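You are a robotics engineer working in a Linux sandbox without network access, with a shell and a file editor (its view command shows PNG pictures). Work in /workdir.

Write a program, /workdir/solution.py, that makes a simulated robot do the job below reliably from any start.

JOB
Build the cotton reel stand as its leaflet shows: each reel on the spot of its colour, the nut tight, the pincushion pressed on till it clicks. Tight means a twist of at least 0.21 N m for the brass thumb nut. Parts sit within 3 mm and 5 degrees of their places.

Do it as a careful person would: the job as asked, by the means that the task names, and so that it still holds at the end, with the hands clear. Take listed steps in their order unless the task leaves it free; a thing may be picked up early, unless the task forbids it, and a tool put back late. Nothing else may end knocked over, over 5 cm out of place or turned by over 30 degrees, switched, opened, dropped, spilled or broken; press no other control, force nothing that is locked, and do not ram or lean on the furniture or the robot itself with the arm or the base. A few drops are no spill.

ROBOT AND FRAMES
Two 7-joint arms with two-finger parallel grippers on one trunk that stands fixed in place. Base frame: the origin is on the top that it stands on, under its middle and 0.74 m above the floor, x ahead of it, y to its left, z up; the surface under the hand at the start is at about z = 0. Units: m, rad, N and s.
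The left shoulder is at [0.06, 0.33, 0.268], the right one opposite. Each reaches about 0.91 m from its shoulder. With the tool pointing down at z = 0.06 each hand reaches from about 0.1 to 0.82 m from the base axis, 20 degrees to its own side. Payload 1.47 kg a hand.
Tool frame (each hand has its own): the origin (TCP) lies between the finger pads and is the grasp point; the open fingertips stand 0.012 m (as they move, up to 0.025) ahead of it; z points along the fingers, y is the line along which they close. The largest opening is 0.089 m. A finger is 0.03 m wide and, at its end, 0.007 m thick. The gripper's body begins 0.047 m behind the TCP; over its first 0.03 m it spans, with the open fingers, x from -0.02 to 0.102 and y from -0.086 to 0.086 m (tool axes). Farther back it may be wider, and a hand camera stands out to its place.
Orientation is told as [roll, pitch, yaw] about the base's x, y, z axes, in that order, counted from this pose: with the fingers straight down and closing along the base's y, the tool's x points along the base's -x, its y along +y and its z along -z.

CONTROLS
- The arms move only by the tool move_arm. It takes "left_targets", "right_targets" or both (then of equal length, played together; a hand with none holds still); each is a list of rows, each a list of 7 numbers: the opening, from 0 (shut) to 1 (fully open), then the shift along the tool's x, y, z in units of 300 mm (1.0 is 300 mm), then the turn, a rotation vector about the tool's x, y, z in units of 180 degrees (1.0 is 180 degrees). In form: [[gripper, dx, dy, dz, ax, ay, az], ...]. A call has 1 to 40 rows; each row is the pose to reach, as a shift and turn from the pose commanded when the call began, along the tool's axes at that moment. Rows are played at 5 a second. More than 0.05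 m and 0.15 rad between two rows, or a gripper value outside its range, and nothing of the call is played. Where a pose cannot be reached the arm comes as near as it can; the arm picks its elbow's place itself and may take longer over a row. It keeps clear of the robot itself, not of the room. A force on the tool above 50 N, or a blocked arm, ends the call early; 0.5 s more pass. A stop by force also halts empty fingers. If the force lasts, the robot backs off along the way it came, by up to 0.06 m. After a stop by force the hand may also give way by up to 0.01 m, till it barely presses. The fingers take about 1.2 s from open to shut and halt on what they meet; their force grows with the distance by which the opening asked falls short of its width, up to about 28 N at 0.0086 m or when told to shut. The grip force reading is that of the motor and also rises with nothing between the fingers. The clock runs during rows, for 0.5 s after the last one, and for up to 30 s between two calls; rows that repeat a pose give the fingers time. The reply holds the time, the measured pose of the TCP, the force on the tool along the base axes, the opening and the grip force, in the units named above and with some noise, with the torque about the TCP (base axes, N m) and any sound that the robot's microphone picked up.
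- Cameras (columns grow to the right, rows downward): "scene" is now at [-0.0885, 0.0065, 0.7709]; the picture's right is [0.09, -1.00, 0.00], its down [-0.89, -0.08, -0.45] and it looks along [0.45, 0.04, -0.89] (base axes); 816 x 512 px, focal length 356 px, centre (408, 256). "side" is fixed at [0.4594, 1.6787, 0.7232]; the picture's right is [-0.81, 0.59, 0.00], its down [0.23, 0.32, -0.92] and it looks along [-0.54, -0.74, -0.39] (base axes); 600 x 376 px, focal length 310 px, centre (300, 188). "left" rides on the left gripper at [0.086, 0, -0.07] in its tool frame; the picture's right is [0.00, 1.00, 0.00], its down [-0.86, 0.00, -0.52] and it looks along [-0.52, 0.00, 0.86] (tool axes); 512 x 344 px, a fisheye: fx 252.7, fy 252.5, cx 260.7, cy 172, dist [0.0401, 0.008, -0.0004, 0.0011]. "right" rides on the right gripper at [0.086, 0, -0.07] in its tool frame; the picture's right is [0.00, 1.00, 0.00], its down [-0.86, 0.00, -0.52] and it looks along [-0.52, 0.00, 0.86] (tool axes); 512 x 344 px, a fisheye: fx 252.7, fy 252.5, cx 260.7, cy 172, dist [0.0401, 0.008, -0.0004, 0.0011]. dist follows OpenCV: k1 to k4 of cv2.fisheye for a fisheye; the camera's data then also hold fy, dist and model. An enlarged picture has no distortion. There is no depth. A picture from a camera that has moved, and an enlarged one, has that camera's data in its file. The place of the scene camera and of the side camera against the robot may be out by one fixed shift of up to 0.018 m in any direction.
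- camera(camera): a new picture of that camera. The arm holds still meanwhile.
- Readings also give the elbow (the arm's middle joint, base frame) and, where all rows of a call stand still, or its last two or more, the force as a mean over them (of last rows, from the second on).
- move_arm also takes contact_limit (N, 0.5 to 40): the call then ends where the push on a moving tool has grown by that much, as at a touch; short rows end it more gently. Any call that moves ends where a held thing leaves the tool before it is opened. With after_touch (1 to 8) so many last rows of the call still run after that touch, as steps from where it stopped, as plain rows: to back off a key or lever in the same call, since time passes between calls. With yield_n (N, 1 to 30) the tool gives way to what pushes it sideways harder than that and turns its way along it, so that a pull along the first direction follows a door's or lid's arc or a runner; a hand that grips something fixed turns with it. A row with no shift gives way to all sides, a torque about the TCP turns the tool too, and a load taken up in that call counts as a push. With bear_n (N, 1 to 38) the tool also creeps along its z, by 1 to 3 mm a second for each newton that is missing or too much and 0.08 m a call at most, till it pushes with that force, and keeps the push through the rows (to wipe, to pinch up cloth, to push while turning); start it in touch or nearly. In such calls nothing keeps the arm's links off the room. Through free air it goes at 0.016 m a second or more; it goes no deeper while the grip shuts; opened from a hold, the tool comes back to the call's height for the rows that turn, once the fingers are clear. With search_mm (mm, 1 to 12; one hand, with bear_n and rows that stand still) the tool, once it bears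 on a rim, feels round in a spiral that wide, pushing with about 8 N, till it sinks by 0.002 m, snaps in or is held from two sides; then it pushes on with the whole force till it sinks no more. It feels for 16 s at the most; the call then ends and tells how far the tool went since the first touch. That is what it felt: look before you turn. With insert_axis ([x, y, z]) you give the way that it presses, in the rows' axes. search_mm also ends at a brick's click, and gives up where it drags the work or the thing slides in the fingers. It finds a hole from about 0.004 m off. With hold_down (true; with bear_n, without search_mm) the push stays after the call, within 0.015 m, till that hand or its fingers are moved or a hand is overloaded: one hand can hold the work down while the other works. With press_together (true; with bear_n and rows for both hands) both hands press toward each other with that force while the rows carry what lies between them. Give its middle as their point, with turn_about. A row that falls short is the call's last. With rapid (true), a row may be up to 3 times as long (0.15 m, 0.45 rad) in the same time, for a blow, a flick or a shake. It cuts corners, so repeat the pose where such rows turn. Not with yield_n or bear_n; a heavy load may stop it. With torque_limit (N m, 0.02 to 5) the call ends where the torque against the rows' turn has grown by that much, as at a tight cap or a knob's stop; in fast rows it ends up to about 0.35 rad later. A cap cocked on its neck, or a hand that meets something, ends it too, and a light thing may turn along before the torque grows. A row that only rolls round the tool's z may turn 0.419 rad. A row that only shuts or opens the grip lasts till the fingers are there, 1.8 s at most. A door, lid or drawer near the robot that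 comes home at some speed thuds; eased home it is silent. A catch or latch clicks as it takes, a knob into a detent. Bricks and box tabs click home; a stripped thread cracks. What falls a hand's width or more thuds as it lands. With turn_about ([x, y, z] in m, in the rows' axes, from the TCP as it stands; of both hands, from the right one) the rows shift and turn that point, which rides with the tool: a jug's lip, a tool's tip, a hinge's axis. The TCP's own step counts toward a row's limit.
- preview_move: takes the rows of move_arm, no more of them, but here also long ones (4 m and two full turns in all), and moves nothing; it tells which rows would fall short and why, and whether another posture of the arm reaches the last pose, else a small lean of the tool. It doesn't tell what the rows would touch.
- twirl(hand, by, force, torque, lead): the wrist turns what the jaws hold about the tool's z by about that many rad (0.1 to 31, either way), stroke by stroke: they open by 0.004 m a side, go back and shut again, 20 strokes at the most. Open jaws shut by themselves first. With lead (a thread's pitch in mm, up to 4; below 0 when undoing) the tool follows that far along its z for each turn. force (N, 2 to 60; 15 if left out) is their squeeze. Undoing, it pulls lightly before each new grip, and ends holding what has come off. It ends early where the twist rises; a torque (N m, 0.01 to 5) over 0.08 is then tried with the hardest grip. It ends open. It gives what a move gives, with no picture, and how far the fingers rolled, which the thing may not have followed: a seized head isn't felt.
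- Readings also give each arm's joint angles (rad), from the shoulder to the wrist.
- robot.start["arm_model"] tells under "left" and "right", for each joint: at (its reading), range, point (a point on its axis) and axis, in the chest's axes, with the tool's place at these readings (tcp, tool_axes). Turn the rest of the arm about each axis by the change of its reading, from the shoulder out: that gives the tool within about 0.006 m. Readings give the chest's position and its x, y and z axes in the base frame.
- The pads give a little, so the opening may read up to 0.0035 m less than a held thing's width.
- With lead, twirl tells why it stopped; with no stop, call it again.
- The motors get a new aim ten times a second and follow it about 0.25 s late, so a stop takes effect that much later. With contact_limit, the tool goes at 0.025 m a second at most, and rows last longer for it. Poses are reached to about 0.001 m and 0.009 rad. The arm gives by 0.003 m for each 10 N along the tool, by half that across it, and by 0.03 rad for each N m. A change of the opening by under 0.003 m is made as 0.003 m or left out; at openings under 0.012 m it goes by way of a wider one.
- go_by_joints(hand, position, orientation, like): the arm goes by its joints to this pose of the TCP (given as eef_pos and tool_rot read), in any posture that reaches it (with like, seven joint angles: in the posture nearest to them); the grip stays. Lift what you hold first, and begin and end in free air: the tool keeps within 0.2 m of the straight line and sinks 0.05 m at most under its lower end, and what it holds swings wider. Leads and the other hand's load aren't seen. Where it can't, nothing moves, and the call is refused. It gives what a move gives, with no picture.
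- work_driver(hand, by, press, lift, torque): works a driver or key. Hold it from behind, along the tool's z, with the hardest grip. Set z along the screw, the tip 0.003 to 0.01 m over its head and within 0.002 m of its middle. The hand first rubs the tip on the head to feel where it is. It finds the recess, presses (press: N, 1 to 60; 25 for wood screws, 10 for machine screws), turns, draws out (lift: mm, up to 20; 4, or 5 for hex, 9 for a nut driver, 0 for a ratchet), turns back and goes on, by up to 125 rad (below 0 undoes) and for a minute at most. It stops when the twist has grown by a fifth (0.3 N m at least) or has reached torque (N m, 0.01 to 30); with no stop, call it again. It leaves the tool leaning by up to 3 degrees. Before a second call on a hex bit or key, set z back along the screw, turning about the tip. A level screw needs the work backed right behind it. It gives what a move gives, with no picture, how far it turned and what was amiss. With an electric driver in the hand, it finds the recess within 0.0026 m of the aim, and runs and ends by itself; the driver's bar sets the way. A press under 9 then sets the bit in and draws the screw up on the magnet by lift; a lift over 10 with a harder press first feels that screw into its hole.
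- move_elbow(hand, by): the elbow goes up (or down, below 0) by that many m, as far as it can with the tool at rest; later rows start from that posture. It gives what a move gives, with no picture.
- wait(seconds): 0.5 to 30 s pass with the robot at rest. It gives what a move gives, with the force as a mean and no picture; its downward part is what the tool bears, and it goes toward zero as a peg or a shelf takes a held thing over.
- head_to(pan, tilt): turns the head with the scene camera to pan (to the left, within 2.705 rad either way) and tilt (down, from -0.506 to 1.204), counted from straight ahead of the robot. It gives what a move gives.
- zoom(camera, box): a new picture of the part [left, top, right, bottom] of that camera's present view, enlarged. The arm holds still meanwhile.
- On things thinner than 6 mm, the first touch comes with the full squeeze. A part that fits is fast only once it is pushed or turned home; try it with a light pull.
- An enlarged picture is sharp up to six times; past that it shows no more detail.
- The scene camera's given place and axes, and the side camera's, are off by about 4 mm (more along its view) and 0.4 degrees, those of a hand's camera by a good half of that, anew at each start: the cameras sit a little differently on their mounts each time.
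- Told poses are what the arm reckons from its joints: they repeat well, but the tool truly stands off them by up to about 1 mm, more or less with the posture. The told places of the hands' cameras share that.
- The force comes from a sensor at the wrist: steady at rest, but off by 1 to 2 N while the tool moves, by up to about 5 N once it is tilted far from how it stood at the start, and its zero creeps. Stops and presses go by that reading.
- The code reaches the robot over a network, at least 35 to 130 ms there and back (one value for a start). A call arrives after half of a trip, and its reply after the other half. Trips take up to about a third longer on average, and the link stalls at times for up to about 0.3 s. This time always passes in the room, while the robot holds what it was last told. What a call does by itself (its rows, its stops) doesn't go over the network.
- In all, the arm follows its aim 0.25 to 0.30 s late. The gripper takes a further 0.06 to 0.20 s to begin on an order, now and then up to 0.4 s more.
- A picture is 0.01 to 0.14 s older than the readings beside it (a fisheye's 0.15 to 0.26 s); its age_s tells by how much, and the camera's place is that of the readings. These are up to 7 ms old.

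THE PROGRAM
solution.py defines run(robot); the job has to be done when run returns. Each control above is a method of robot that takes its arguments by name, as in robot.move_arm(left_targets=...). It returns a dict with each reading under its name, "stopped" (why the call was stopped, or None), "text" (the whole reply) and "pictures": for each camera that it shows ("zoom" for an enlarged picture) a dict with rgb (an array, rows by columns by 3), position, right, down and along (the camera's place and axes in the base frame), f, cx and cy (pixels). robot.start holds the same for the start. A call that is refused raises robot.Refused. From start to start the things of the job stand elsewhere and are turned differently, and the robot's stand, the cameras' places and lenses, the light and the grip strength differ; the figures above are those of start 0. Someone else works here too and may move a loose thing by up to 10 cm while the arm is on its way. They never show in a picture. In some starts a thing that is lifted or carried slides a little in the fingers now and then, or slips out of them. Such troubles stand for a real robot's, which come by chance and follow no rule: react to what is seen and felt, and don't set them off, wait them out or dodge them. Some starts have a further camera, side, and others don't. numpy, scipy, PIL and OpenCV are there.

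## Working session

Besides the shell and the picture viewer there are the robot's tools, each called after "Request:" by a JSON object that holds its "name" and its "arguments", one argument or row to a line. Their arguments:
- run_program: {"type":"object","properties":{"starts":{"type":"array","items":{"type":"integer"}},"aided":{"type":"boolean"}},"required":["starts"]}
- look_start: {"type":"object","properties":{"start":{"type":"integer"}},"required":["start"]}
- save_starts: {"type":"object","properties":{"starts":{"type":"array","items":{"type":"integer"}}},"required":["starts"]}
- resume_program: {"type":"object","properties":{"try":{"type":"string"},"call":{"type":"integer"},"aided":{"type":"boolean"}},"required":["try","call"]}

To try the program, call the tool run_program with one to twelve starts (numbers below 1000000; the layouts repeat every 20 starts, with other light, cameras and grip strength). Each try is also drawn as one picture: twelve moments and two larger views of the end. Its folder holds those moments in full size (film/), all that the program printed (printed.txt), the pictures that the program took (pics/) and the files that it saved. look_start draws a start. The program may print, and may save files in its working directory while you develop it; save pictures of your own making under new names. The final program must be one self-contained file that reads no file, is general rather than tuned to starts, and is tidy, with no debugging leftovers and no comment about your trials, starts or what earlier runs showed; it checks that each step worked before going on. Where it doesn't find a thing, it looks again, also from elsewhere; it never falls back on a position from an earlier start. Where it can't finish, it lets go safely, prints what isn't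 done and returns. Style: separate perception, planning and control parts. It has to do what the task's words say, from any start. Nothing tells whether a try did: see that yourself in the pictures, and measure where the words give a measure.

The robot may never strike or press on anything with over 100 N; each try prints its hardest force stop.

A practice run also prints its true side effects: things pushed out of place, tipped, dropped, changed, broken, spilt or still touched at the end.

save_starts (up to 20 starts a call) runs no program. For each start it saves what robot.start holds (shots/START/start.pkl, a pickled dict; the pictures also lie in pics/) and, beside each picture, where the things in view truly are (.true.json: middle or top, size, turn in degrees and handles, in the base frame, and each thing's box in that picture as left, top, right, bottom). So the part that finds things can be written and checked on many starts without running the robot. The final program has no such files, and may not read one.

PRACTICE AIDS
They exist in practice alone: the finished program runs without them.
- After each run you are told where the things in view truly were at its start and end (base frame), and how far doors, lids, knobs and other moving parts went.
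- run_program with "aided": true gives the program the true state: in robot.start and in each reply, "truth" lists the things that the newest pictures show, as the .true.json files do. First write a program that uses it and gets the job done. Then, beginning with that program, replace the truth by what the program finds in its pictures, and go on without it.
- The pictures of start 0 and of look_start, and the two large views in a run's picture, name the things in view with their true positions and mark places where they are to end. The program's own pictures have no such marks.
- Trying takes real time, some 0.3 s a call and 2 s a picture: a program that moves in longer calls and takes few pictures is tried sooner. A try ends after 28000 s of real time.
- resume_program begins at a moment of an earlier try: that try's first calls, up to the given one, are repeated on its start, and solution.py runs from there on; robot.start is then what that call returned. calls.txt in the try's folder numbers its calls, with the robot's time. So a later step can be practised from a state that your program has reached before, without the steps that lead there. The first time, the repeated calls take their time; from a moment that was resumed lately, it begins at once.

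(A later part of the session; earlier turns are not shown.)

Request:
{"name": "run_program", "arguments": {
  "starts": [206,207,208,209,210,211]
}}

```text
start 206: the program ran to its end; ended at 949 s after 477 calls; force stops 0; side effects: none; picture: runs/037_start206/film.png
truly, at the start (base frame, m): reel stand base middle [0.193, 0.007, 0.09], turned -35.0 degrees; red cotton reel middle [0.246, 0.361, 0.023], turned 172.0 degrees; orange cotton reel middle [0.361, 0.364, 0.023], turned -83.0 degrees; yellow cotton reel middle [0.413, 0.179, 0.023], turned 22.0 degrees; green cotton reel middle [0.301, 0.213, 0.023], turned -66.0 degrees; blue cotton reel middle [0.393, 0.309, 0.023], turned -80.0 degrees; purple cotton reel middle [0.237, 0.235, 0.023], turned -153.0 degrees; small white cotton reel middle [0.396, -0.348, 0.016], turned -97.0 degrees; small black cotton reel middle [0.348, 0.082, 0.016], turned 111.0 degrees; small pink cotton reel middle [0.434, -0.413, 0.016], turned 64.0 degrees; turned column middle [0.483, 0.093, 0.04], turned -119.0 degrees; upper tier middle [0.444, -0.142, 0.022], turned 11.0 degrees; brass thumb nut middle [0.433, 0.033, 0.007], turned 99.0 degrees; pincushion middle [0.231, -0.255, 0.019], turned 137.0 degrees; reel stand leaflet middle [0.629, 0.185, 0.133], turned -91.0 degrees; red peg middle [0.458, 0.58, 0.065], turned 90.0 degrees
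truly, at the end (base frame, m): reel stand base middle [0.193, 0.007, 0.09], turned -36.0 degrees; red cotton reel middle [0.245, -0.03, 0.049], turned 140.0 degrees; orange cotton reel middle [0.251, 0.034, 0.049], turned -126.0 degrees; yellow cotton reel middle [0.2, 0.071, 0.049], turned 52.0 degrees; green cotton reel middle [0.141, 0.045, 0.049], turned -22.0 degrees; blue cotton reel middle [0.135, -0.019, 0.049], turned -108.0 degrees; purple cotton reel middle [0.187, -0.056, 0.049], turned 131.0 degrees; small white cotton reel middle [0.23, 0.003, 0.13], turned -158.0 degrees; small black cotton reel middle [0.179, 0.04, 0.13], turned 144.0 degrees; small pink cotton reel middle [0.172, -0.023, 0.13], turned 128.0 degrees; turned column middle [0.193, 0.008, 0.066], turned -106.0 degrees; upper tier middle [0.193, 0.007, 0.128], turned -35.0 degrees; brass thumb nut middle [0.193, 0.007, 0.157], turned 53.0 degrees; pincushion middle [0.193, 0.007, 0.188], turned -178.0 degrees; red peg middle [0.401, 0.58, 0.065], turned 90.0 degrees
The stand is built.

start 207: the program ran to its end; ended at 936 s after 484 calls; force stops 0; side effects: none; picture: runs/037_start207/film.png
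truly, at the start (base frame, m): reel stand base middle [0.356, 0.057, 0.09], turned -103.0 degrees; red cotton reel middle [0.097, 0.064, 0.023], turned 115.0 degrees; orange cotton reel middle [0.415, 0.239, 0.023], turned -166.0 degrees; yellow cotton reel middle [0.298, 0.243, 0.023], turned -108.0 degrees; green cotton reel middle [0.268, -0.087, 0.023], turned 82.0 degrees; blue cotton reel middle [0.213, 0.124, 0.023], turned -171.0 degrees; purple cotton reel middle [0.494, 0.29, 0.023], turned -47.0 degrees; small white cotton reel middle [0.13, -0.178, 0.016], turned 76.0 degrees; small black cotton reel middle [0.276, -0.194, 0.016], turned -176.0 degrees; small pink cotton reel middle [0.291, -0.311, 0.016], turned -61.0 degrees; turned column middle [0.368, 0.323, 0.04], turned 41.0 degrees; upper tier middle [0.381, -0.178, 0.022], turned 168.0 degrees; brass thumb nut middle [0.353, -0.281, 0.007], turned -72.0 degrees; pincushion middle [0.436, -0.292, 0.019], turned -89.0 degrees; reel stand leaflet middle [0.578, 0.026, 0.133], turned -91.0 degrees; red peg middle [0.408, 0.53, 0.065], turned 90.0 degrees
truly, at the end (base frame, m): reel stand base middle [0.34, 0.121, 0.09], turned -102.0 degrees; red cotton reel middle [0.326, 0.059, 0.049], turned 67.0 degrees; orange cotton reel middle [0.387, 0.078, 0.049], turned 96.0 degrees; yellow cotton reel middle [0.401, 0.14, 0.049], turned 22.0 degrees; green cotton reel middle [0.353, 0.183, 0.049], turned 94.0 degrees; blue cotton reel middle [0.292, 0.164, 0.049], turned -4.0 degrees; purple cotton reel middle [0.28, 0.102, 0.049], turned 75.0 degrees; small white cotton reel middle [0.35, 0.087, 0.13], turned -8.0 degrees; small black cotton reel middle [0.365, 0.149, 0.13], turned -158.0 degrees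; small pink cotton reel middle [0.304, 0.13, 0.13], turned 7.0 degrees; turned column middle [0.34, 0.122, 0.066], turned 34.0 degrees; upper tier middle [0.34, 0.122, 0.128], turned -103.0 degrees; brass thumb nut middle [0.34, 0.121, 0.157], turned -129.0 degrees; pincushion middle [0.34, 0.121, 0.188], turned -87.0 degrees; red peg middle [0.351, 0.53, 0.065], turned 90.0 degrees; red peg middle [0.351, 0.59, 0.065], turned 90.0 degrees
Trying again: the left hand's views of the base disagree.
The stand is built.

start 208: the program ran to its end; ended at 1095 s after 544 calls; force stops 0; side effects: none; picture: runs/037_start208/film.png
truly, at the start (base frame, m): reel stand base middle [0.337, -0.02, 0.09], turned -179.0 degrees; red cotton reel middle [0.403, 0.383, 0.023], turned -39.0 degrees; orange cotton reel middle [0.29, 0.15, 0.023], turned 62.0 degrees; yellow cotton reel middle [0.281, 0.352, 0.023], turned -84.0 degrees; green cotton reel middle [0.415, 0.112, 0.023], turned -40.0 degrees; blue cotton reel middle [0.194, -0.204, 0.023], turned 117.0 degrees; purple cotton reel middle [0.476, 0.085, 0.023], turned 12.0 degrees; small white cotton reel middle [0.258, -0.148, 0.016], turned -171.0 degrees; small black cotton reel middle [0.404, -0.317, 0.016], turned 61.0 degrees; small pink cotton reel middle [0.202, 0.071, 0.016], turned 138.0 degrees; turned column middle [0.482, 0.24, 0.04], turned -70.0 degrees; upper tier middle [0.422, -0.195, 0.022], turned 9.0 degrees; brass thumb nut middle [0.411, -0.374, 0.007], turned 75.0 degrees; pincushion middle [0.125, -0.122, 0.019], turned -167.0 degrees; reel stand leaflet middle [0.627, -0.04, 0.133], turned -90.0 degrees; red peg middle [0.401, 0.48, 0.065], turned 90.0 degrees
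truly, at the end (base frame, m): reel stand base middle [0.337, -0.02, 0.09], turned -178.0 degrees; red cotton reel middle [0.273, -0.021, 0.049], turned 8.0 degrees; orange cotton reel middle [0.306, -0.075, 0.049], turned 118.0 degrees; yellow cotton reel middle [0.371, -0.073, 0.049], turned -37.0 degrees; green cotton reel middle [0.401, -0.017, 0.049], turned -128.0 degrees; blue cotton reel middle [0.368, 0.037, 0.049], turned -142.0 degrees; purple cotton reel middle [0.303, 0.036, 0.049], turned 128.0 degrees; small white cotton reel middle [0.306, -0.039, 0.13], turned 110.0 degrees; small black cotton reel middle [0.369, -0.036, 0.13], turned 127.0 degrees; small pink cotton reel middle [0.335, 0.018, 0.13], turned 137.0 degrees; turned column middle [0.337, -0.02, 0.066], turned -70.0 degrees; upper tier middle [0.337, -0.019, 0.128], turned -176.0 degrees; brass thumb nut middle [0.337, -0.02, 0.157], turned 28.0 degrees; pincushion middle [0.337, -0.02, 0.188], turned -167.0 degrees; red peg middle [0.401, 0.48, 0.065], turned 90.0 degrees; red peg middle [0.401, 0.54, 0.065], turned 90.0 degrees
Trying again: the red reel is not between the fingers.
Trying again: things round the red reel have moved.
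Trying again: the small black reel can't be moved.
Trying again: the nut is not tight yet.
The stand is built.

start 209: the program ran to its end; ended at 934 s after 468 calls; force stops 0; side effects: none; picture: runs/037_start209/film.png
truly, at the start (base frame, m): reel stand base middle [0.378, 0.06, 0.09], turned -90.0 degrees; red cotton reel middle [0.198, 0.093, 0.023], turned 114.0 degrees; orange cotton reel middle [0.358, 0.359, 0.023], turned -58.0 degrees; yellow cotton reel middle [0.201, 0.185, 0.023], turned -41.0 degrees; green cotton reel middle [0.456, 0.384, 0.023], turned 149.0 degrees; blue cotton reel middle [0.471, -0.096, 0.023], turned -12.0 degrees; purple cotton reel middle [0.246, 0.017, 0.023], turned -81.0 degrees; small white cotton reel middle [0.491, -0.215, 0.016], turned 133.0 degrees; small black cotton reel middle [0.168, -0.04, 0.016], turned 113.0 degrees; small pink cotton reel middle [0.254, -0.235, 0.016], turned 64.0 degrees; turned column middle [0.457, 0.252, 0.04], turned 127.0 degrees; upper tier middle [0.336, -0.116, 0.022], turned 91.0 degrees; brass thumb nut middle [0.231, -0.066, 0.007], turned -116.0 degrees; pincushion middle [0.522, -0.305, 0.019], turned -95.0 degrees; reel stand leaflet middle [0.627, 0.06, 0.133], turned -90.0 degrees; red peg middle [0.401, 0.58, 0.065], turned 90.0 degrees
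truly, at the end (base frame, m): reel stand base middle [0.378, 0.06, 0.09], turned -90.0 degrees; red cotton reel middle [0.376, -0.005, 0.049], turned 53.0 degrees; orange cotton reel middle [0.433, 0.026, 0.049], turned -149.0 degrees; yellow cotton reel middle [0.433, 0.09, 0.049], turned 17.0 degrees; green cotton reel middle [0.378, 0.123, 0.049], turned -178.0 degrees; blue cotton reel middle [0.322, 0.091, 0.049], turned -68.0 degrees; purple cotton reel middle [0.321, 0.028, 0.049], turned -79.0 degrees; small white cotton reel middle [0.395, 0.026, 0.13], turned 163.0 degrees; small black cotton reel middle [0.397, 0.091, 0.13], turned -154.0 degrees; small pink cotton reel middle [0.341, 0.06, 0.13], turned 67.0 degrees; turned column middle [0.378, 0.059, 0.066], turned 119.0 degrees; upper tier middle [0.377, 0.059, 0.128], turned -92.0 degrees; brass thumb nut middle [0.378, 0.06, 0.157], turned -158.0 degrees; pincushion middle [0.378, 0.06, 0.188], turned -97.0 degrees; red peg middle [0.401, 0.58, 0.065], turned 90.0 degrees
The stand is built.

start 210: the program ran to its end; ended at 822 s after 407 calls; force stops 0; side effects: none; picture: runs/037_start210/film.png
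truly, at the start (base frame, m): reel stand base middle [0.288, -0.318, 0.09], turned -128.0 degrees; red cotton reel middle [0.464, -0.307, 0.023], turned -142.0 degrees; orange cotton reel middle [0.482, -0.075, 0.023], turned 123.0 degrees; yellow cotton reel middle [0.339, -0.051, 0.023], turned 108.0 degrees; green cotton reel middle [0.312, -0.16, 0.023], turned 91.0 degrees; blue cotton reel middle [0.541, 0.011, 0.023], turned 162.0 degrees; purple cotton reel middle [0.246, -0.116, 0.023], turned -144.0 degrees; small white cotton reel middle [0.127, -0.46, 0.016], turned 66.0 degrees; small black cotton reel middle [0.371, -0.65, 0.016], turned -148.0 degrees; small pink cotton reel middle [0.552, -0.604, 0.016], turned 170.0 degrees; turned column middle [0.447, 0.003, 0.04], turned 44.0 degrees; upper tier middle [0.363, -0.539, 0.022], turned -138.0 degrees; brass thumb nut middle [0.246, -0.629, 0.007], turned 34.0 degrees; pincushion middle [0.475, -0.664, 0.019], turned -74.0 degrees; red peg middle [0.458, 0.23, 0.065], turned 90.0 degrees; red peg middle [0.401, 0.23, 0.065], turned 90.0 degrees
truly, at the end (base frame, m): reel stand base middle [0.288, -0.318, 0.09], turned -127.0 degrees; red cotton reel middle [0.25, -0.369, 0.049], turned 60.0 degrees; orange cotton reel middle [0.313, -0.378, 0.049], turned 113.0 degrees; yellow cotton reel middle [0.352, -0.326, 0.049], turned 52.0 degrees; green cotton reel middle [0.328, -0.268, 0.049], turned -31.0 degrees; blue cotton reel middle [0.264, -0.258, 0.049], turned 143.0 degrees; purple cotton reel middle [0.225, -0.31, 0.049], turned -157.0 degrees; small white cotton reel middle [0.283, -0.355, 0.13], turned 97.0 degrees; small black cotton reel middle [0.322, -0.304, 0.13], turned -172.0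 degrees; small pink cotton reel middle [0.259, -0.297, 0.13], turned 127.0 degrees; turned column middle [0.288, -0.318, 0.066], turned 44.0 degrees; upper tier middle [0.288, -0.318, 0.128], turned -127.0 degrees; brass thumb nut middle [0.288, -0.318, 0.157], turned 8.0 degrees; pincushion middle [0.288, -0.318, 0.188], turned -74.0 degrees
The stand is built.

start 211: the program ran to its end; ended at 929 s after 501 calls; force stops 0; side effects: none; picture: runs/037_start211/film.png
truly, at the start (base frame, m): reel stand base middle [0.378, -0.107, 0.09], turned 179.0 degrees; red cotton reel middle [0.389, 0.248, 0.023], turned 83.0 degrees; orange cotton reel middle [0.184, 0.093, 0.023], turned -168.0 degrees; yellow cotton reel middle [0.233, -0.016, 0.023], turned -142.0 degrees; green cotton reel middle [0.107, 0.065, 0.023], turned 148.0 degrees; blue cotton reel middle [0.457, 0.15, 0.023], turned -15.0 degrees; purple cotton reel middle [0.348, 0.125, 0.023], turned 50.0 degrees; small white cotton reel middle [0.213, -0.16, 0.016], turned -60.0 degrees; small black cotton reel middle [0.275, -0.231, 0.016], turned -15.0 degrees; small pink cotton reel middle [0.12, -0.219, 0.016], turned -175.0 degrees; turned column middle [0.48, 0.229, 0.04], turned 166.0 degrees; upper tier middle [0.399, -0.334, 0.022], turned -108.0 degrees; brass thumb nut middle [0.148, -0.473, 0.007], turned -65.0 degrees; pincushion middle [0.25, -0.441, 0.019], turned -68.0 degrees; reel stand leaflet middle [0.613, -0.163, 0.133], turned -92.0 degrees
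truly, at the end (base frame, m): reel stand base middle [0.378, -0.107, 0.09], turned 179.0 degrees; red cotton reel middle [0.314, -0.105, 0.049], turned 128.0 degrees; orange cotton reel middle [0.345, -0.16, 0.049], turned -75.0 degrees; yellow cotton reel middle [0.409, -0.162, 0.049], turned -84.0 degrees; green cotton reel middle [0.441, -0.108, 0.049], turned 20.0 degrees; blue cotton reel middle [0.411, -0.051, 0.049], turned -19.0 degrees; purple cotton reel middle [0.347, -0.05, 0.049], turned 51.0 degrees; small white cotton reel middle [0.346, -0.123, 0.13], turned -125.0 degrees; small black cotton reel middle [0.409, -0.125, 0.13], turned 40.0 degrees; small pink cotton reel middle [0.381, -0.069, 0.13], turned 158.0 degrees; turned column middle [0.378, -0.106, 0.066], turned 169.0 degrees; upper tier middle [0.379, -0.106, 0.128], turned 177.0 degrees; brass thumb nut middle [0.378, -0.107, 0.157], turned 13.0 degrees; pincushion middle [0.378, -0.107, 0.188], turned -67.0 degrees; red peg middle [0.401, 0.44, 0.065], turned 90.0 degrees
The stand is built.
```

View /workdir/runs/037_start208/film.png

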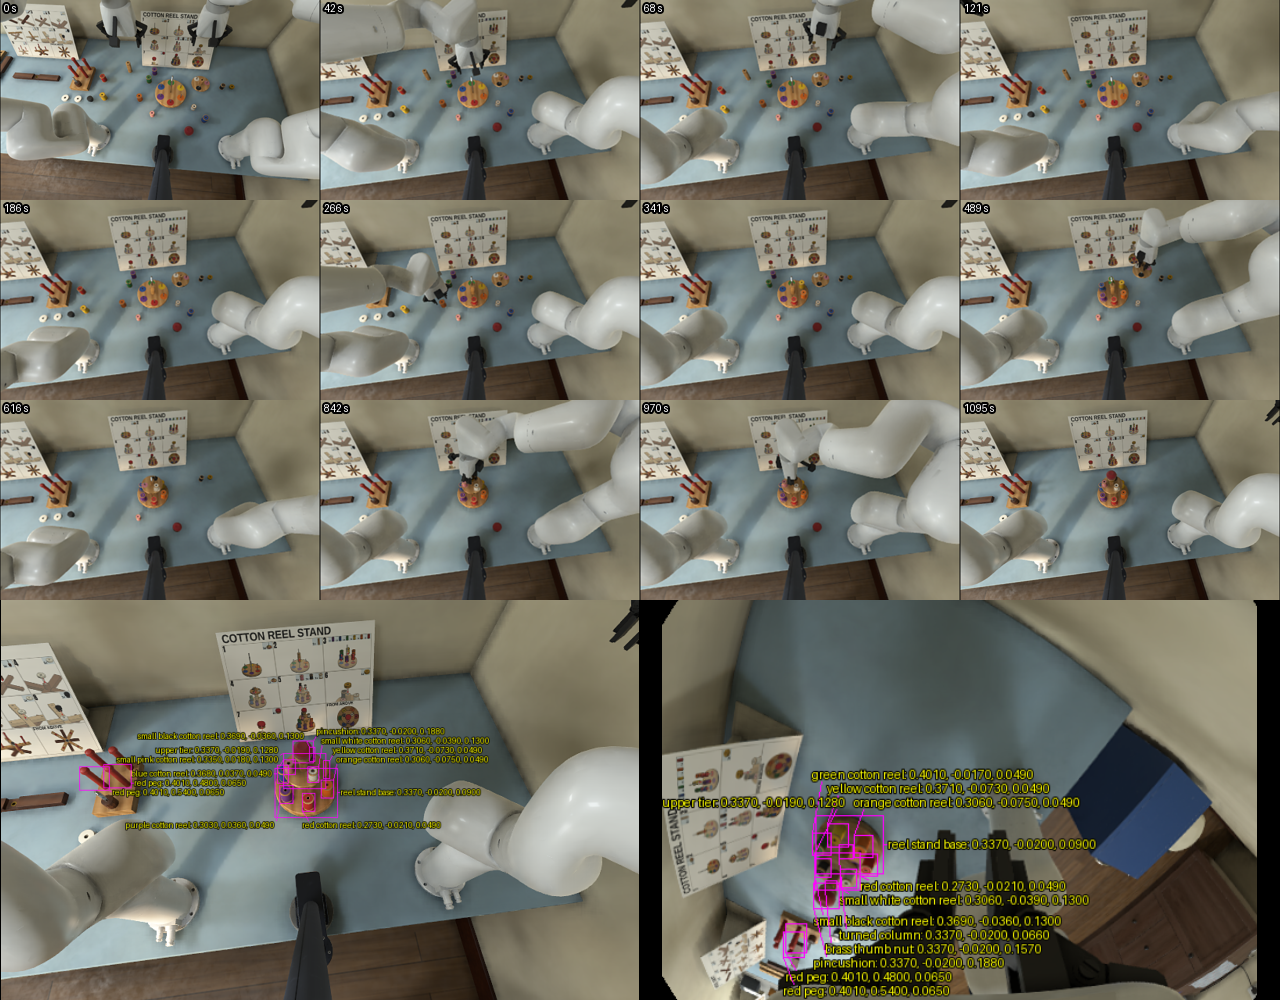

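```bash
cd /workdir; ls runs/037_start208; cat runs/037_start208/printed.txt; grep -n "twirl" runs/037_start208/calls.txt | cut -c1-260; tail -5 runs/037_start208/calls.txt | cut -c1-200
```

```text
calls.txt
film
film.png
pics
printed.txt
solution.py
Trying again: the red reel is not between the fingers.
Trying again: things round the red reel have moved.
Trying again: the small black reel can't be moved.
Trying again: the nut is not tight yet.
The stand is built.
469:469 841.6 s twirl
470:470 873.5 s twirl
471:471 912.9 s twirl
472:472 952.7 s twirl
473:473 970.3 s twirl
494:494 1012.6 s twirl
540 1087.2 s move_arm
541 1088.4 s move_arm
542 1088.5 s preview_move
543 1093.3 s move_arm
544 1095.0 s go_by_joints
```

```bash
cd /workdir; wc -l src/*; cat src/40_task.py
```

```text
   294 src/00_head.py
   562 src/10_perception.py
   181 src/15_world.py
   530 src/20_planning.py
   240 src/30_control.py
   575 src/40_task.py
  2382 total


# ======================================================================================
# The job
# ======================================================================================

ATTEMPTS = 7
RELAYS = 5                                      # moves that may be needed to get at one part
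REFUSALS = 8                                    # ways that are offered to the robot in a row
PARKED, LOOKOUT = (0.7, 0.48), (-0.35, 0.55)    # how far out and how high an idle arm is
EASY_REACH, BUILDING_REACH = 0.35, 0.58         # from the shoulder to the stand
STAND_SURROUND = 0.2                            # within this, the stand may hem a part in
TOUCH_FORCE, SLIDE_FORCE = 8.0, 10.0
PRESS_FORCES = (22.0, 30.0, 38.0)
PUSH_WIDTH = 0.013                              # the fingertips straddle the rod
HEIGHT_TOLERANCE, TWIST_TOLERANCE = 0.003, 0.045
NUT_TORQUE = 0.32


class Unfinished(Exception):
    """The job can't be taken any further."""


def to_seat(world, arm, held):
    return seatings(held, world.seat(held.shape)) if arm.calibrated else []


class Job:
    """Builds the stand step by step. Between two steps both arms are parked."""

    def __init__(self, robot):
        self.link = Link(robot)
        self.head = Head(self.link)
        self.arms = [Arm(self.link, side) for side in ("left", "right")]
        self.world = World()
        self.tight = self.pressed = False

    def build(self):
        self.look_round()
        for shape in LOOSE_PARTS:
            self.persist(self.clear_ahead, shape)
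        for shape in LOOSE_PARTS:
            self.persist(self.mount, shape)
            if shape in (TIER, NUT):
                self.persist(self.square_tier)
            if shape is NUT:
                self.persist(self.tighten)
        self.persist(self.press_home)

    def undone(self):
        left = [f"the {shape.name} is not in its place" for shape in self.world.loose()]
        return (left + ["the nut is not tight"] * (not self.tight)
                + ["the pincushion is not pressed on"] * (not self.pressed))

    def persist(self, step, *arguments):
        """Repeats a step till it works."""
        for arm in self.arms:
            arm.refused.clear()
        for _ in range(ATTEMPTS):
            try:
                return step(*arguments)
            except Mishap as mishap:
                print(f"Trying again: {mishap}.")
                self.withdraw()
        raise Unfinished(f"{ATTEMPTS} attempts at one step failed")

    # ---- Getting about ---------------------------------------------------------------

    def other(self, arm):
        return self.arms[1 - self.arms.index(arm)]

    def arms_by_ease(self):
        """The arms, from the one that has the stand most easily in reach."""
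        base = self.world.parts[BASE].origin
        return sorted(self.arms, key=lambda arm: abs(arm.chain.reach(base) - EASY_REACH))

    def builders(self):
        return [arm for arm in self.arms_by_ease() if arm.calibrated]

    def obstacles(self, arm, without=None, world=None):
        return Obstacles.of(world or self.world, arm.chain, self.other(arm).posture,
                            arm.held.shape if arm.held else without, arm.refused)

    def planner(self, arm):
        width = open_width(arm.held, RELEASE_CLEARANCE) if arm.held else arm.opening
        return Planner(arm.chain, self.obstacles(arm), width, arm.held)

    def go(self, arm, targets):
        """Takes the arm to above the best of the targets; returns the way, or None."""
        for _ in range(REFUSALS):
            way = next(self.planner(arm).ways(arm.posture, arm.pose, targets), None)
            if way is None or arm.follow(way):
                return way
        return None

    def rest(self, arm, place=PARKED):
        targets = rest_poses(arm.chain, *place)
        while not (any(arm.pose.is_near(t.pose) for t in targets) or self.go(arm, targets)):
            if not self.back_out(arm):
                raise Mishap(f"the {arm.side} arm has no way to its rest")
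        arm.trail.clear()
        level = self.planner(arm).level_elbow(arm.posture)
        if level and abs(arm.posture.joints[2]) > 0.15:
            arm.take_posture(level)

    def back_out(self, arm):
        """Undoes the last leg of the way by which the arm came; tells whether there was room."""
        if not arm.trail:
            return False
        leg = arm.trail[-1]
        if isinstance(leg[0], Frame):
            leg = line(arm.pose, leg[0]) + leg[1:]
            if not self.planner(arm).trace(arm.posture, leg):
                return False
        return arm.take(leg) and bool(arm.trail.pop())

    def rest_both(self, place=PARKED):
        """Parks both arms, first the one whose hand is lower."""
        for arm in sorted(self.arms, key=lambda arm: arm.pose.origin[2]):
            self.rest(arm, place)

    def withdraw(self):
        """After a mishap, takes the hands up and away from whatever they were at."""
        for arm in self.arms:
            try:
                if arm.held and not arm.holds(arm.held):
                    self.world.note_drop(arm.pose.carry(arm.held).resting_on(0.0))
                    arm.held = None
                if not arm.held and arm.width == 0:
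                    arm.set_width(arm.opening + 2 * RELEASE_CLEARANCE)
                if arm.pose.origin[2] < 0.22:
                    arm.rise(min(0.22 - arm.pose.origin[2], LOOK_RISE))
                if not arm.held:
                    self.rest(arm)
            except Mishap as mishap:
                print(f"While withdrawing: {mishap}.")

    # ---- Finding things --------------------------------------------------------------

    def look_round(self):
        """Learns the room, finds every part and calibrates the cameras."""
        self.persist(self.find_room)
        self.persist(self.find_base)
        for arm in self.arms:
            self.persist(self.calibrate, arm)
        self.persist(self.align_head)
        self.persist(self.rest_both)
        for shape in LOOSE_PARTS:
            if shape not in self.world.parts:
                self.persist(self.sweep, shape)

    def find_room(self):
        for pan in (-0.12, -0.35, 0.1):
            self.head.aim(pan)
            self.world.read_room(self.head.look())
            if self.world.walls:
                return
        raise Unfinished("the ends of the table can't be seen")

    def survey(self):
        """A sharp picture of the table from the head, with the arms out of its way."""
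        self.rest_both(LOOKOUT)
        self.world.read_room(self.head.look())
        right = max(self.world.walls[1], -0.75)
        return self.head.look_closely(np.array([(x, y, 0.0) for x in (0.0, 0.68)
                                                for y in (right, 0.6)]))

    def find_base(self):
        self.world.read_table(self.head.view_of(self.survey()))
        if BASE not in self.world.parts:
            self.sweep(BASE)

    def align_head(self):
        """Corrects the told place of the head's camera by the base, and reads the table anew."""
        picture, base = self.survey(), self.world.parts[BASE]
        view = self.head.view_of(picture)
        for seen, score in sightings(view, resting_poses(BASE)):
            shift = base.origin - fit_resting(view, seen, loose_height=True).body.origin
            if score > SEEN and np.linalg.norm(shift) < 0.03:
                self.head.shift = shift
        self.world.read_table(self.head.view_of(picture))

    def calibrate(self, arm):
        """Finds how the hand's camera sits on its mount, from views of the bare base.

        An arm that is too far from the base for that only hands parts over.
        """
        self.find_lost()
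        far = arm.chain.reach(self.world.parts[BASE].origin) > BUILDING_REACH
        if far and arm is not self.arms_by_ease()[0]:
            return
        self.rest(self.other(arm))
        views, fits = [], []
        for quarter in range(4):
            base = self.world.parts[BASE]
            if not self.go(arm, calibration_viewpoints(arm.chain, base, quarter)):
                continue
            view = arm.look(ball(base.middle, 1.25 * BASE.radius))
            if self.world.spot(view, [BASE]):
                views.append(view)
                fits.append(fit_resting(view, self.world.parts[BASE], loose_height=True))
        if len(views) < 2:
            self.world.lost.add(BASE)
            raise Mishap(f"the {arm.side} hand did not see the base twice")
        mount_error, base, miss = calibrate(views, fits)
        if miss > 0.0005:
            raise Mishap(f"the {arm.side} hand's views of the base disagree")
        arm.mount_error, arm.calibrated = mount_error, True
        self.world.note(base)

    def find_lost(self):
        """Looks for parts that have gone from their places: from the head, then with the hands.

        Any other part that does not show upright may have been knocked over.
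        """
        world = self.world
        if world.lost:
            world.fallen |= world.lost
            view, wanted = self.head.view_of(self.survey()), {*world.lost, *world.loose()}
            unseen = wanted - world.spot(view, wanted)
            if unseen - world.fallen:
                world.fallen |= unseen
                world.spot(view, wanted)
            while world.lost:
                self.sweep(next(iter(world.lost)))
            self.rest_both()

    def sweep(self, shape):
        """Looks over the table with the hands, first where the arms hide it from the head."""
        near = [arm.chain.shoulder * [1.5, 1.4, 0.0] for arm in self.arms]
        if shape in self.world.parts:
            near = [self.world.parts[shape].origin]
        for point in search_points(self.world, near):
            for arm in sorted(self.arms, key=lambda arm: arm.chain.reach(point)):
                self.rest(self.other(arm))
                if self.go(arm, viewpoints(point, YAWS[::2], 0.3, 0.13)):
                    view = arm.look(ball(point, 0.3))
                    if shape in self.world.spot(view, {shape, *self.world.loose()}):
                        return self.rest(arm)
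                    break
        raise Unfinished(f"the {shape.name} can't be found")

    # ---- Taking a part ---------------------------------------------------------------

    def holder(self):
        return next((arm for arm in self.arms if arm.held), None)

    def plan_fetch(self, world, shape, destinations):
        """The best way to a part from which an arm can go on to destinations(arm, held).

        Returns the arm and its way, or None.
        """
        body = world.parts[shape]
        obstacles = {arm: self.obstacles(arm, shape, world) for arm in self.arms}
        options = itertools.product((FINGER_CLEARANCE, RELEASE_CLEARANCE), grasps(body))
        for clearance, group in options:
            ways = {arm: way_to_fetch(arm.chain, obstacles[arm], arm.posture, body, group,
                                      clearance, partial(destinations, arm)) for arm in self.arms}
            if any(ways.values()):
                return min((item for item in ways.items() if item[1]), key=lambda i: i[1].cost)
        return None

    def fetch(self, shape, destinations):
        """Takes a part with an arm that can go on to destinations(arm, held); None if none can."""
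        for _ in range(REFUSALS):
            plan = self.plan_fetch(self.world, shape, destinations)
            if plan is None:
                return None
            arm, way = plan
            arm.set_width(way.opening)
            if arm.follow(way):
                self.grasp(arm, self.world.parts[shape], way.target)
                return arm
            self.rest(arm)
        raise Mishap(f"the robot refused every way to the {shape.name}")

    def grasp(self, arm, expected, planned):
        """From above a part, looks at it, goes down and grips it."""
        shape, world = expected.shape, self.world
        if shape not in world.spot(arm.look(ball(expected.middle, 0.12)), world.loose()):
            world.lost.add(shape)
            raise Mishap(f"the {shape.name} is not where it was")
        body = world.parts[shape]
        if abs(body.axes[2, 2] - expected.axes[2, 2]) > 0.5:
            raise Mishap(f"the {shape.name} rests another way up than it seemed")
        target = min(itertools.chain(*grasps(body)), key=lambda pose: sum(pose.gap_to(planned)))
        planner = Planner(arm.chain, self.obstacles(arm, shape), arm.width)
        if not target.is_near(planned, 0.02, 0.2) or planner.crowding(target, 0.001) == np.inf:
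            raise Mishap(f"things round the {shape.name} have moved")
        arm.travel(line(arm.pose, target.shifted(UP * 0.055)))
        if arm.feel_towards(target, TOUCH_FORCE)["stopped"]:
            raise Mishap(f"the fingers met something beside the {shape.name}")
        self.measure_between_fingers(arm, body)
        arm.set_width(0.0)
        if not arm.holds(in_hand(target, body)):
            raise Mishap(f"the fingers did not close on the {shape.name}")
        arm.held = self.measure_between_fingers(arm, body)
        arm.rise(LOOK_RISE)

    def measure_between_fingers(self, arm, body):
        """The part in the tool's frame. Where its edges show badly, its colours have to do."""
        view = arm.look(ball(body.middle, 1.5 * max(body.shape.radius, body.shape.height / 2)))
        in_front = self.world.nearer_than(body, view.camera.position)
        fit = fit_resting(view, body, in_front)
        if fit.support > TRACKED and fit.body.is_near(body, 0.007):
            return in_hand(view.tool, fit.body)
        if resemblance(view, body, in_front=in_front).item() > GLIMPSED:
            return in_hand(view.tool, body)
        raise Mishap(f"the {body.shape.name} is not between the fingers")

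    def carry(self, shape, destinations):
        """Takes a part to above one of destinations(arm, held); returns the way, or None."""
        arm = self.holder() or self.fetch(shape, destinations)
        return arm and self.go(arm, destinations(arm, arm.held))

    def move_aside(self, shape):
        """Puts a part on a free spot, upright if that can be done; tells whether it could."""
        world = self.world
        spots = free_spots(shape, world, self.obstacles(self.arms_by_ease()[0]),
                           [arm.chain for arm in self.arms])
        for lean in (0.0,) if world.parts[shape].upright else (0.0, *shape.leans):
            way = self.carry(shape, lambda _, held: set_downs(held, spots, lean))
            if way:
                arm = self.holder()
                arm.travel(line(arm.pose, way.target.shifted(UP * 0.03)))
                arm.feel_towards(way.target.shifted(UP * -0.003), TOUCH_FORCE / 2)
                world.note(arm.pose.carry(arm.held).resting_on(0.0))
                arm.let_go(FINGER_CLEARANCE)
                arm.rise(LOOK_RISE)
                self.rest(arm)
                return True
        return False

    def make_room(self, shape):
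        """Moves a part to where it is easier to take, or else a part that is in its way."""
        self.find_lost()
        arm = self.holder()
        for part in [arm.held.shape] if arm else [shape, *self.world.neighbours(shape)]:
            if self.move_aside(part):
                return
            if self.holder():
                raise Mishap(f"the {part.name} can't be set down")
        self.world.lost.add(shape)
        raise Mishap(f"the {shape.name} can't be moved")

    def will_be_hemmed_in(self, shape):
        """Whether the stand, built up to this part's turn, will leave no way to take it."""
        future = self.world.at_turn_of(shape)
        apart = np.linalg.norm(future.parts[shape].origin - future.parts[BASE].origin)
        return apart < STAND_SURROUND and not self.plan_fetch(future, shape,
                                                              partial(to_seat, future))

    def clear_ahead(self, shape):
        """Moves a part away from the stand while that is still possible."""
        for _ in range(RELAYS):
            self.find_lost()
            if self.holder() or self.will_be_hemmed_in(shape):
                self.make_room(shape)
            else:
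                break

    # ---- Putting a part in its place -------------------------------------------------

    def bring(self, shape):
        """Takes a part to above its pin, if need be by way of free spots; returns the way."""
        for _ in range(RELAYS):
            arm = self.holder()
            hands_fit = arm is None or arm.held.shape is shape
            way = hands_fit and self.carry(shape, partial(to_seat, self.world))
            if way:
                return way
            self.make_room(shape)
        raise Mishap(f"neither arm can bring the {shape.name} to its place")

    def mount(self, shape):
        """Puts a part on its pin, unless it has slipped on to it, and checks that it is there."""
        world = self.world
        if shape in world.mounted:
            return self.rest_both()
        if shape in world.lost and BASE not in world.lost:
            aside = np.linalg.norm((world.parts[shape].origin - world.seat(shape).origin)[:2])
            if aside < 0.02 and self.is_in_place(self.builders()[0], shape):
                return self.rest_both()
        self.find_lost()
        way, arm = self.bring(shape), self.holder()
        self.link.heard_click = False
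        self.slide_down(arm, self.line_up(arm, way))
        arm.let_go(RELEASE_CLEARANCE)
        world.note_drop(world.seat(shape))
        arm.rise(LOOK_RISE if shape is not COLUMN else 0.11)
        if not self.is_in_place(arm, shape):
            raise Mishap(f"the {shape.name} is not in its place")
        return self.rest_both()

    def line_up(self, arm, way):
        """Over the pin, measures both the stand and the held part; returns where to let go."""
        shape, world = arm.held.shape, self.world
        if not arm.holds(arm.held):
            raise Mishap(f"the {shape.name} slipped out of the fingers")
        foot = way.target.carry(arm.held).origin[2]
        view = arm.look(np.vstack([world.parts[HOST[shape]].rim_points(),
                                   arm.pose.carry(arm.held).rim_points()]))
        fit = fit_held(view, arm.held)
        if fit.support > TRACKED and not view.tool.carry(arm.held).is_near(fit.body, 0.001, 0.03):
            arm.held = in_hand(view.tool, fit.body)
        self.track(view, HOST[shape], view.tool.carry(arm.held))
        goal = seating(arm.held, world.seat(shape).at_height(foot), way.target.yaw)
        arm.travel(line(arm.pose, goal.shifted(UP * (entry_height(shape) + 0.005 - foot))))
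        return goal

    def track(self, view, host, cover=None):
        """Makes sure that the stand is where it was, and measures it anew."""
        if not self.world.track(view, host, cover):
            if not self.world.spot(view, [BASE]):
                self.world.lost.add(BASE)
            raise Mishap("the stand is not where it was")

    def slide_down(self, arm, goal):
        """Lowers the held part on its pin and feels for the way where it catches.

        A part that wedges well down its pin is left to slide the rest once it is let go.
        """
        shape = arm.held.shape
        threaded = min(entry_height(shape) - 0.015, landing_height(shape) + 0.035)
        low_enough = max(threaded, goal.carry(arm.held).origin[2] + HEIGHT_TOLERANCE)
        for _ in range(4):
            arm.feel_towards(goal, SLIDE_FORCE)
            if not arm.holds(arm.held):
                raise Mishap(f"the {shape.name} slipped out of the fingers")
            if arm.measured_pose.carry(arm.held).origin[2] < low_enough:
                return
            arm.feel_round()
            goal = arm.pose.at_height(goal.origin[2])
        raise Mishap(f"the {shape.name} does not slide down")

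    def inspect(self, arm, shape, height):
        """A part on its pin, seen from several sides till it shows at this height; or None."""
        world, body = self.world, None
        seat = world.seat(shape)
        points = np.vstack([world.parts[HOST[shape]].rim_points(), seat.rim_points()])
        overhead = shape is not COLUMN and np.linalg.norm(arm.pose.origin - seat.origin) < 0.15
        for third in range(-1 if overhead else 0, 3):
            if third < 0 or self.go(arm, inspection_viewpoints(seat, third)):
                view = arm.look(points)
                seen = world.confirm(view, shape, height)
                if not seen and world.track(view, HOST[shape], world.seat(shape)):
                    seen = world.confirm(view, shape, height)
                body = seen or body
                if body and body.origin[2] < height + HEIGHT_TOLERANCE:
                    break
        return body

    def is_in_place(self, arm, shape):
        """Checks in pictures that a part sits on its pin; one that hangs high gets a push."""
        world = self.world
        height = landing_height(shape)
        body = self.inspect(arm, shape, height)
        if body and body.origin[2] > height + HEIGHT_TOLERANCE:
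            self.push_on(self.stand_over(body, PUSH_WIDTH), body, SLIDE_FORCE)
            raise Mishap(f"the {shape.name} hung on its pin")
        if body:
            world.mounted.add(shape)
            world.note(replace(body, origin=world.seat(shape).at_height(height).origin))
        return body is not None

    # ---- Fastening -------------------------------------------------------------------

    def stand_over(self, body, width, grip=None):
        """Brings a hand, opened this wide, right over a part on the stand; returns the arm.

        From there the pads can go straight down to the z of a grip, if one is given.
        """
        shape = body.shape
        height = max(body.origin[2] + shape.height, entry_height(shape)) + 0.035
        for arm in self.builders():
            self.rest(self.other(arm))
            arm.set_width(width)
            end = self.world.seat(shape).at_height(grip or height).origin
            if self.go(arm, [Target(tool_pose(end, yaw), 0.0, height - end[2]) for yaw in YAWS]):
                self.track(arm.look(self.world.parts[HOST[shape]].rim_points()), HOST[shape])
                top = self.world.seat(shape).at_height(height - 0.01).origin
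                arm.travel([tool_pose(top, arm.pose.yaw)])
                return arm
        raise Mishap(f"neither arm can stand over the {shape.name}")

    def push_on(self, arm, body, force):
        """Pushes on a part's top with the fingertips, and lifts them off again."""
        start = arm.pose
        touching = start.at_height(body.origin[2] + body.shape.height + FINGER_TIP)
        arm.travel(line(start, touching.shifted(UP * 0.005)))
        arm.feel_towards(touching.shifted(UP * -0.015), force, step=0.002)
        arm.travel(line(arm.pose, start))

    def grip_on_stand(self, body):
        """Brings a hand's open fingers round a part on the stand; returns the arm."""
        shape, grip = body.shape, body.origin[2] + body.shape.grip_height
        arm = self.stand_over(body, shape.grip_width + 2 * RELEASE_CLEARANCE, grip)
        if arm.feel_towards(arm.pose.at_height(grip + PAD[2]), TOUCH_FORCE)["stopped"]:
            raise Mishap(f"the fingers met something beside the {shape.name}")
        return arm

    def square_tier(self):
        """Turns the tier, by its hub or by a reel, till its spots line up with the base's.

        The grip itself may turn it, so it is measured while it is held.
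        """
        world = self.world
        self.find_lost()
        if abs(world.tier_twist()) < TWIST_TOLERANCE:
            return
        handle = next(iter(world.riders(TIER)), world.parts[TIER])
        arm = self.grip_on_stand(handle)
        arm.set_width(0.0)
        for _ in range(4):
            self.track(arm.look(world.parts[TIER].rim_points()), TIER)
            if abs(world.tier_twist()) < TWIST_TOLERANCE / 3:
                break
            back, pivot = turn(UP * -world.tier_twist()), world.seat(TIER).origin
            arm.travel(line(arm.pose, arm.pose.turned(back, pivot)))
            world.note(world.parts[TIER].turned(back, pivot))
        arm.set_width(handle.shape.grip_width + 2 * RELEASE_CLEARANCE)
        arm.rise(0.06)
        self.track(arm.look(world.parts[TIER].rim_points()), TIER)
        if abs(world.tier_twist()) > TWIST_TOLERANCE:
            raise Mishap("the upper tier is still turned")
        self.rest(arm)

    def press_home(self):
        """Presses the pincushion on till it clicks."""
        self.find_lost()
        cushion = self.world.parts[CUSHION]
        arm = self.stand_over(cushion, PUSH_WIDTH)
        for force in PRESS_FORCES:
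            if not self.link.heard_click:
                self.push_on(arm, cushion, force)
        if not self.link.heard_click:
            raise Mishap("the pincushion did not click")
        self.pressed = True
        self.rest(arm)

    def tighten(self):
        """Runs the nut down its thread till it takes the torque."""
        world = self.world
        self.find_lost()
        arm = self.grip_on_stand(world.parts[NUT])
        took_torque = arm.screw_down(NUT_TORQUE)
        arm.rise(0.06)
        nut = self.inspect(arm, NUT, ON_THE_ROD[NUT])
        if nut:
            world.note(nut.at_height(max(nut.origin[2], ON_THE_ROD[NUT])))
        if not (took_torque and nut and nut.origin[2] < ON_THE_ROD[NUT] + HEIGHT_TOLERANCE):
            raise Mishap("the nut is not tight yet")
        self.tight = True
        self.rest(arm)

    def let_go_safely(self):
        """Stands whatever is held on the table and takes the hands away."""
        arm = self.holder()
        try:
            if arm:
                self.make_room(arm.held.shape)
        except Mishap as mishap:
            print(f"Could not set the part down: {mishap}.")
        self.withdraw()


def run(robot):
    job = Job(robot)
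    try:
        job.build()
    except Unfinished as reason:
        job.let_go_safely()
        print(f"Stopped because {reason}. Not done: {'; '.join(job.undone())}.")
    else:
        print("The stand is built.")
```

```bash
cd /workdir; cat src/30_control.py; sed -n 465,500p runs/037_start208/calls.txt | cut -c1-200; grep -c twirl runs/037_*/calls.txt
```

```text
# ======================================================================================
# Control
# ======================================================================================

MOST_ROWS = 40
SETTLE_ROWS = 2                                 # a picture is up to 0.26 s old
SCENE_ZOOM = 2.5


class Mishap(Exception):
    """A step went wrong in a way that a new attempt may mend."""


class Link:
    """The robot, with its latest readings."""

    def __init__(self, robot):
        self.robot = robot
        self.readings = dict(robot.start)
        self.heard_click = False

    def call(self, control, **arguments):
        try:
            reply = getattr(self.robot, control)(**arguments)
        except self.robot.Refused as refusal:
            raise Mishap(f"{control} was refused: {refusal}") from refusal
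        if control != "preview_move":
            self.readings.update(reply)
            self.heard_click |= bool(re.search(r"heard:.*(snap|click)", reply["text"]))
        return reply

    def picture(self, camera, box=None):
        if box is None:
            return self.call("camera", camera=camera)["pictures"][camera]
        return self.call("zoom", camera=camera, box=[int(v) for v in box])["pictures"]["zoom"]


class Head:
    """The scene camera."""

    def __init__(self, link):
        self.link = link
        self.gains = white_balance(link.robot.start["pictures"]["scene"]["rgb"])
        self.shift = np.zeros(3)                # how far its told place is out

    def aim(self, pan):
        self.link.call("head_to", pan=pan, tilt=1.1)

    def look(self):
        return self.view_of(self.link.picture("scene"))

    def look_closely(self, points):
        """The whole picture, made sharper round the points by four enlarged pictures."""
        whole = self.link.picture("scene")
        camera = self.view_of(whole).camera
        size = np.array(camera.size)
        pixels = np.clip(camera.project(points), 0, size)
        low, high = pixels.min(0), pixels.max(0)
        tile = np.minimum(size * ((high - low) / size).max() * 0.51, size)
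        mosaic = dict(whole, **{key: whole[key] * SCENE_ZOOM for key in ("f", "cx", "cy")})
        canvas = cv2.resize(whole["rgb"], None, fx=SCENE_ZOOM, fy=SCENE_ZOOM)
        for corner in itertools.product(*zip(low, high - tile)):
            corner = np.clip(corner, 0, size - tile)
            part = self.link.picture("scene", [*corner, *(corner + tile)])
            scale = mosaic["f"] / part["f"]
            warp = [[scale, 0, mosaic["cx"] - 0.5 - scale * (part["cx"] - 0.5)],
                    [0, scale, mosaic["cy"] - 0.5 - scale * (part["cy"] - 0.5)]]
            cv2.warpAffine(part["rgb"], np.array(warp), canvas.shape[1::-1], canvas,
                           borderMode=cv2.BORDER_TRANSPARENT)
        return dict(mosaic, rgb=canvas)

    def view_of(self, picture):
        return View(dict(picture, position=np.add(picture["position"], self.shift)), self.gains)


class Arm:
    """One arm with its fingers and its camera."""

    def __init__(self, link, side):
        self.link, self.side = link, side
        start = link.robot.start
        self.chain = Chain(start["arm_model"][side], start["chest position"])
        self.lens = start["pictures"][side]
        self.gains = white_balance(self.lens["rgb"])
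        self.mount_error = np.zeros(6)
        self.calibrated = False                 # only then does it aim well enough for a pin
        self.pose = self.measured_pose          # as commanded: rows count from here
        self.width = min(self.opening, FULL_OPENING)
        self.held = None                        # the part in the fingers, in the tool's frame
        self.refused = []                       # targets that the robot would not go to
        self.trail = []                         # the way back to its rest, leg by leg

    def reading(self, name):
        return np.array(self.link.readings[f"{self.side}_{name}"])

    @property
    def measured_pose(self):
        rotation = Rotation.from_euler("xyz", self.reading("tool_rot")).as_matrix()
        return Frame(self.reading("eef_pos"), rotation @ TOOL_DOWN)

    @property
    def opening(self):
        return float(self.reading("opening"))

    @property
    def posture(self):
        return self.chain.posture(self.reading("joint angles"))

    def _rows(self, poses):
        rows, previous = [], np.zeros(3)
        for pose in map(self.pose.inverse().carry, poses):
            spin = rotation_vector(pose.axes)
            if np.linalg.norm(spin - previous) > np.pi:         # more than half a turn
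                spin = spin * (1 - 2 * np.pi / np.linalg.norm(spin))
            previous = spin
            rows.append([self.width / FULL_OPENING, *(pose.origin / 0.3), *(spin / np.pi)])
        return {f"{self.side}_targets": np.array(rows).tolist()}

    def can_follow(self, poses):
        """Asks the robot whether it would reach all of the poses."""
        stride = -(-len(poses) // MOST_ROWS)
        reply = self.link.call("preview_move", **self._rows(poses[::-stride][::-1]))
        return f"{self.side} hand would fall short" not in reply["text"]

    def play(self, poses, **limits):
        """Plays one call's rows and keeps track of the commanded pose."""
        start, goal = self.pose, poses[-1]
        reply = self.link.call("move_arm", **self._rows(poses), **limits)
        self.pose, measured = goal, self.measured_pose
        if "row's line" in reply["text"]:
            way = goal.origin - start.origin
            self.pose = goal.shifted(way * ((measured.origin - goal.origin) @ way)
                                     / max(way @ way, 1e-12))
        distance, angle = self.pose.gap_to(measured)
        if "measured one" in reply["text"] or distance > 0.004 or angle > 0.025:
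            self.pose = measured
        return reply

    def travel(self, poses):
        """Follows the poses through free air and comes to rest.

        A touch may shift the commanded pose, so its record is drawn towards the noisy readings.
        """
        poses = poses + poses[-1:] * SETTLE_ROWS
        for first in range(0, len(poses), MOST_ROWS):
            reply = self.play(poses[first:first + MOST_ROWS])
            if reply["stopped"]:
                raise Mishap(f"the {self.side} arm was stopped: {reply['stopped']}")
        self.pose = self.pose.towards(self.measured_pose, 0.5)
        if self.measured_pose.gap_to(poses[-1])[0] > 0.01:
            raise Mishap(f"the {self.side} arm fell short")

    def follow(self, way):
        """Takes the steps of a way as far as the robot agrees; tells whether it got there."""
        for kind, leg in itertools.groupby(way.steps, type):
            leg = list(leg)
            descent = line(way.above, way.target) if leg[-1] is way.steps[-1] else []
            back = [self.posture] if kind is Posture else leg[::-1] + [self.pose]
            if not self.take(leg, descent):
                self.refused.append(way.target)
                return False
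            self.trail.append(back)
        return True

    def take(self, leg, onward=()):
        """Goes along poses, or into a posture, if the robot agrees to that and the onward poses."""
        if isinstance(leg[-1], Posture):
            return self.take_posture(leg[-1])
        agreed = self.can_follow([*leg, *onward])
        if agreed:
            self.travel(leg)
        return agreed

    def rise(self, height):
        self.travel(line(self.pose, self.pose.shifted(UP * height)))

    def feel_towards(self, goal, force, step=0.012):
        """Goes straight and slowly to the goal, or till the push has grown by the force."""
        return self.play(line(self.pose, goal, step)[:MOST_ROWS], contact_limit=force)

    def feel_round(self):
        """Bears down on a rim and feels round it till the held part sinks."""
        down = (-self.pose.axes[2]).tolist()
        reply = self.play([self.pose] * 3, bear_n=8, search_mm=3, insert_axis=down)
        self.pose = self.measured_pose
        return reply

    def set_width(self, width):
        """Opens the fingers to a width; 0 grips."""
        self.width = min(width, FULL_OPENING)
        self.play([self.pose])

    def holds(self, held):
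        """Whether the fingers stand as far apart as a part in them is wide.

        A part that was taken askew may have turned square.
        """
        shape = held.shape
        least = shape.grip_width if is_square(held) else min(shape.grip_width, shape.height)
        return least - 0.006 < self.opening < gripped_width(held) + 0.003

    def let_go(self, clearance):
        self.set_width(open_width(self.held, clearance))
        self.held = None

    def take_posture(self, posture):
        """Moves the elbow while the tool stays where it is; tells whether the robot agreed."""
        orientation = Rotation.from_matrix(self.pose.axes @ TOOL_DOWN).as_euler("xyz")
        try:
            self.link.call("go_by_joints", hand=self.side, position=self.pose.origin.tolist(),
                           orientation=orientation.tolist(), like=posture.joints.tolist())
        except Mishap:
            return False
        return True

    def screw_down(self, torque):
        """Turns a nut along its thread; tells whether it came to take the torque."""
        for _ in range(8):
            stopped = self.link.call("twirl", hand=self.side, by=9.0, torque=torque,
                                     lead=THREAD_PITCH_MM)["stopped"]
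            self.pose, self.width = self.measured_pose, min(self.opening, FULL_OPENING)
            if stopped:
                return "torque asked" in stopped
        return False

    def look(self, points):
        """An enlarged picture of the hand's camera that holds the points, as far as it can."""
        local = self.measured_pose.carry(HAND_CAMERA).inverse().point(points)
        local[:, 2] = np.maximum(local[:, 2], 0.01)
        lens, size = self.lens, np.array(self.lens["rgb"].shape[1::-1])
        matrix = np.array([[lens["f"], 0, lens["cx"]], [0, lens["fy"], lens["cy"]], [0, 0, 1]])
        pixels = cv2.fisheye.distortPoints((local[:, :2] / local[:, 2:])[None], matrix,
                                           np.array(lens["dist"], float))[0]
        low, high = np.clip([pixels.min(0), pixels.max(0)], 0, size)
        side = np.clip((high - low).max(), 90, size.min())
        corner = np.clip((low + high - side) / 2, 0, size - side)
        picture = self.link.picture(self.side, [*corner, *(corner + side)])
        return View(picture, self.gains, self.mount_error, self.opening)
465 798.4 s move_arm
466 798.4 s zoom
467 799.9 s move_arm
468 801.8 s move_arm
469 841.6 s twirl
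470 873.5 s twirl
471 912.9 s twirl
472 952.7 s twirl
473 970.3 s twirl
474 971.7 s move_arm
475 971.7 s zoom
476 972.1 s preview_move
477 973.2 s move_arm
478 975.2 s go_by_joints
479 975.3 s preview_move
480 978.5 s move_arm
481 980.0 s go_by_joints
482 980.1 s preview_move
483 982.1 s move_arm
484 983.3 s go_by_joints
485 984.7 s move_arm
486 984.9 s preview_move
487 988.1 s move_arm
488 989.6 s go_by_joints
489 989.6 s preview_move
490 991.8 s move_arm
491 991.9 s zoom
492 997.9 s move_arm
493 1000.1 s move_arm
494 1012.6 s twirl
495 1014.0 s move_arm
496 1014.0 s zoom
497 1014.2 s preview_move
498 1018.7 s move_arm
499 1020.4 s go_by_joints
500 1033.9 s move_arm
runs/037_start206/calls.txt:5
runs/037_start207/calls.txt:5
runs/037_start208/calls.txt:6
runs/037_start209/calls.txt:5
runs/037_start210/calls.txt:5
runs/037_start211/calls.txt:5
```

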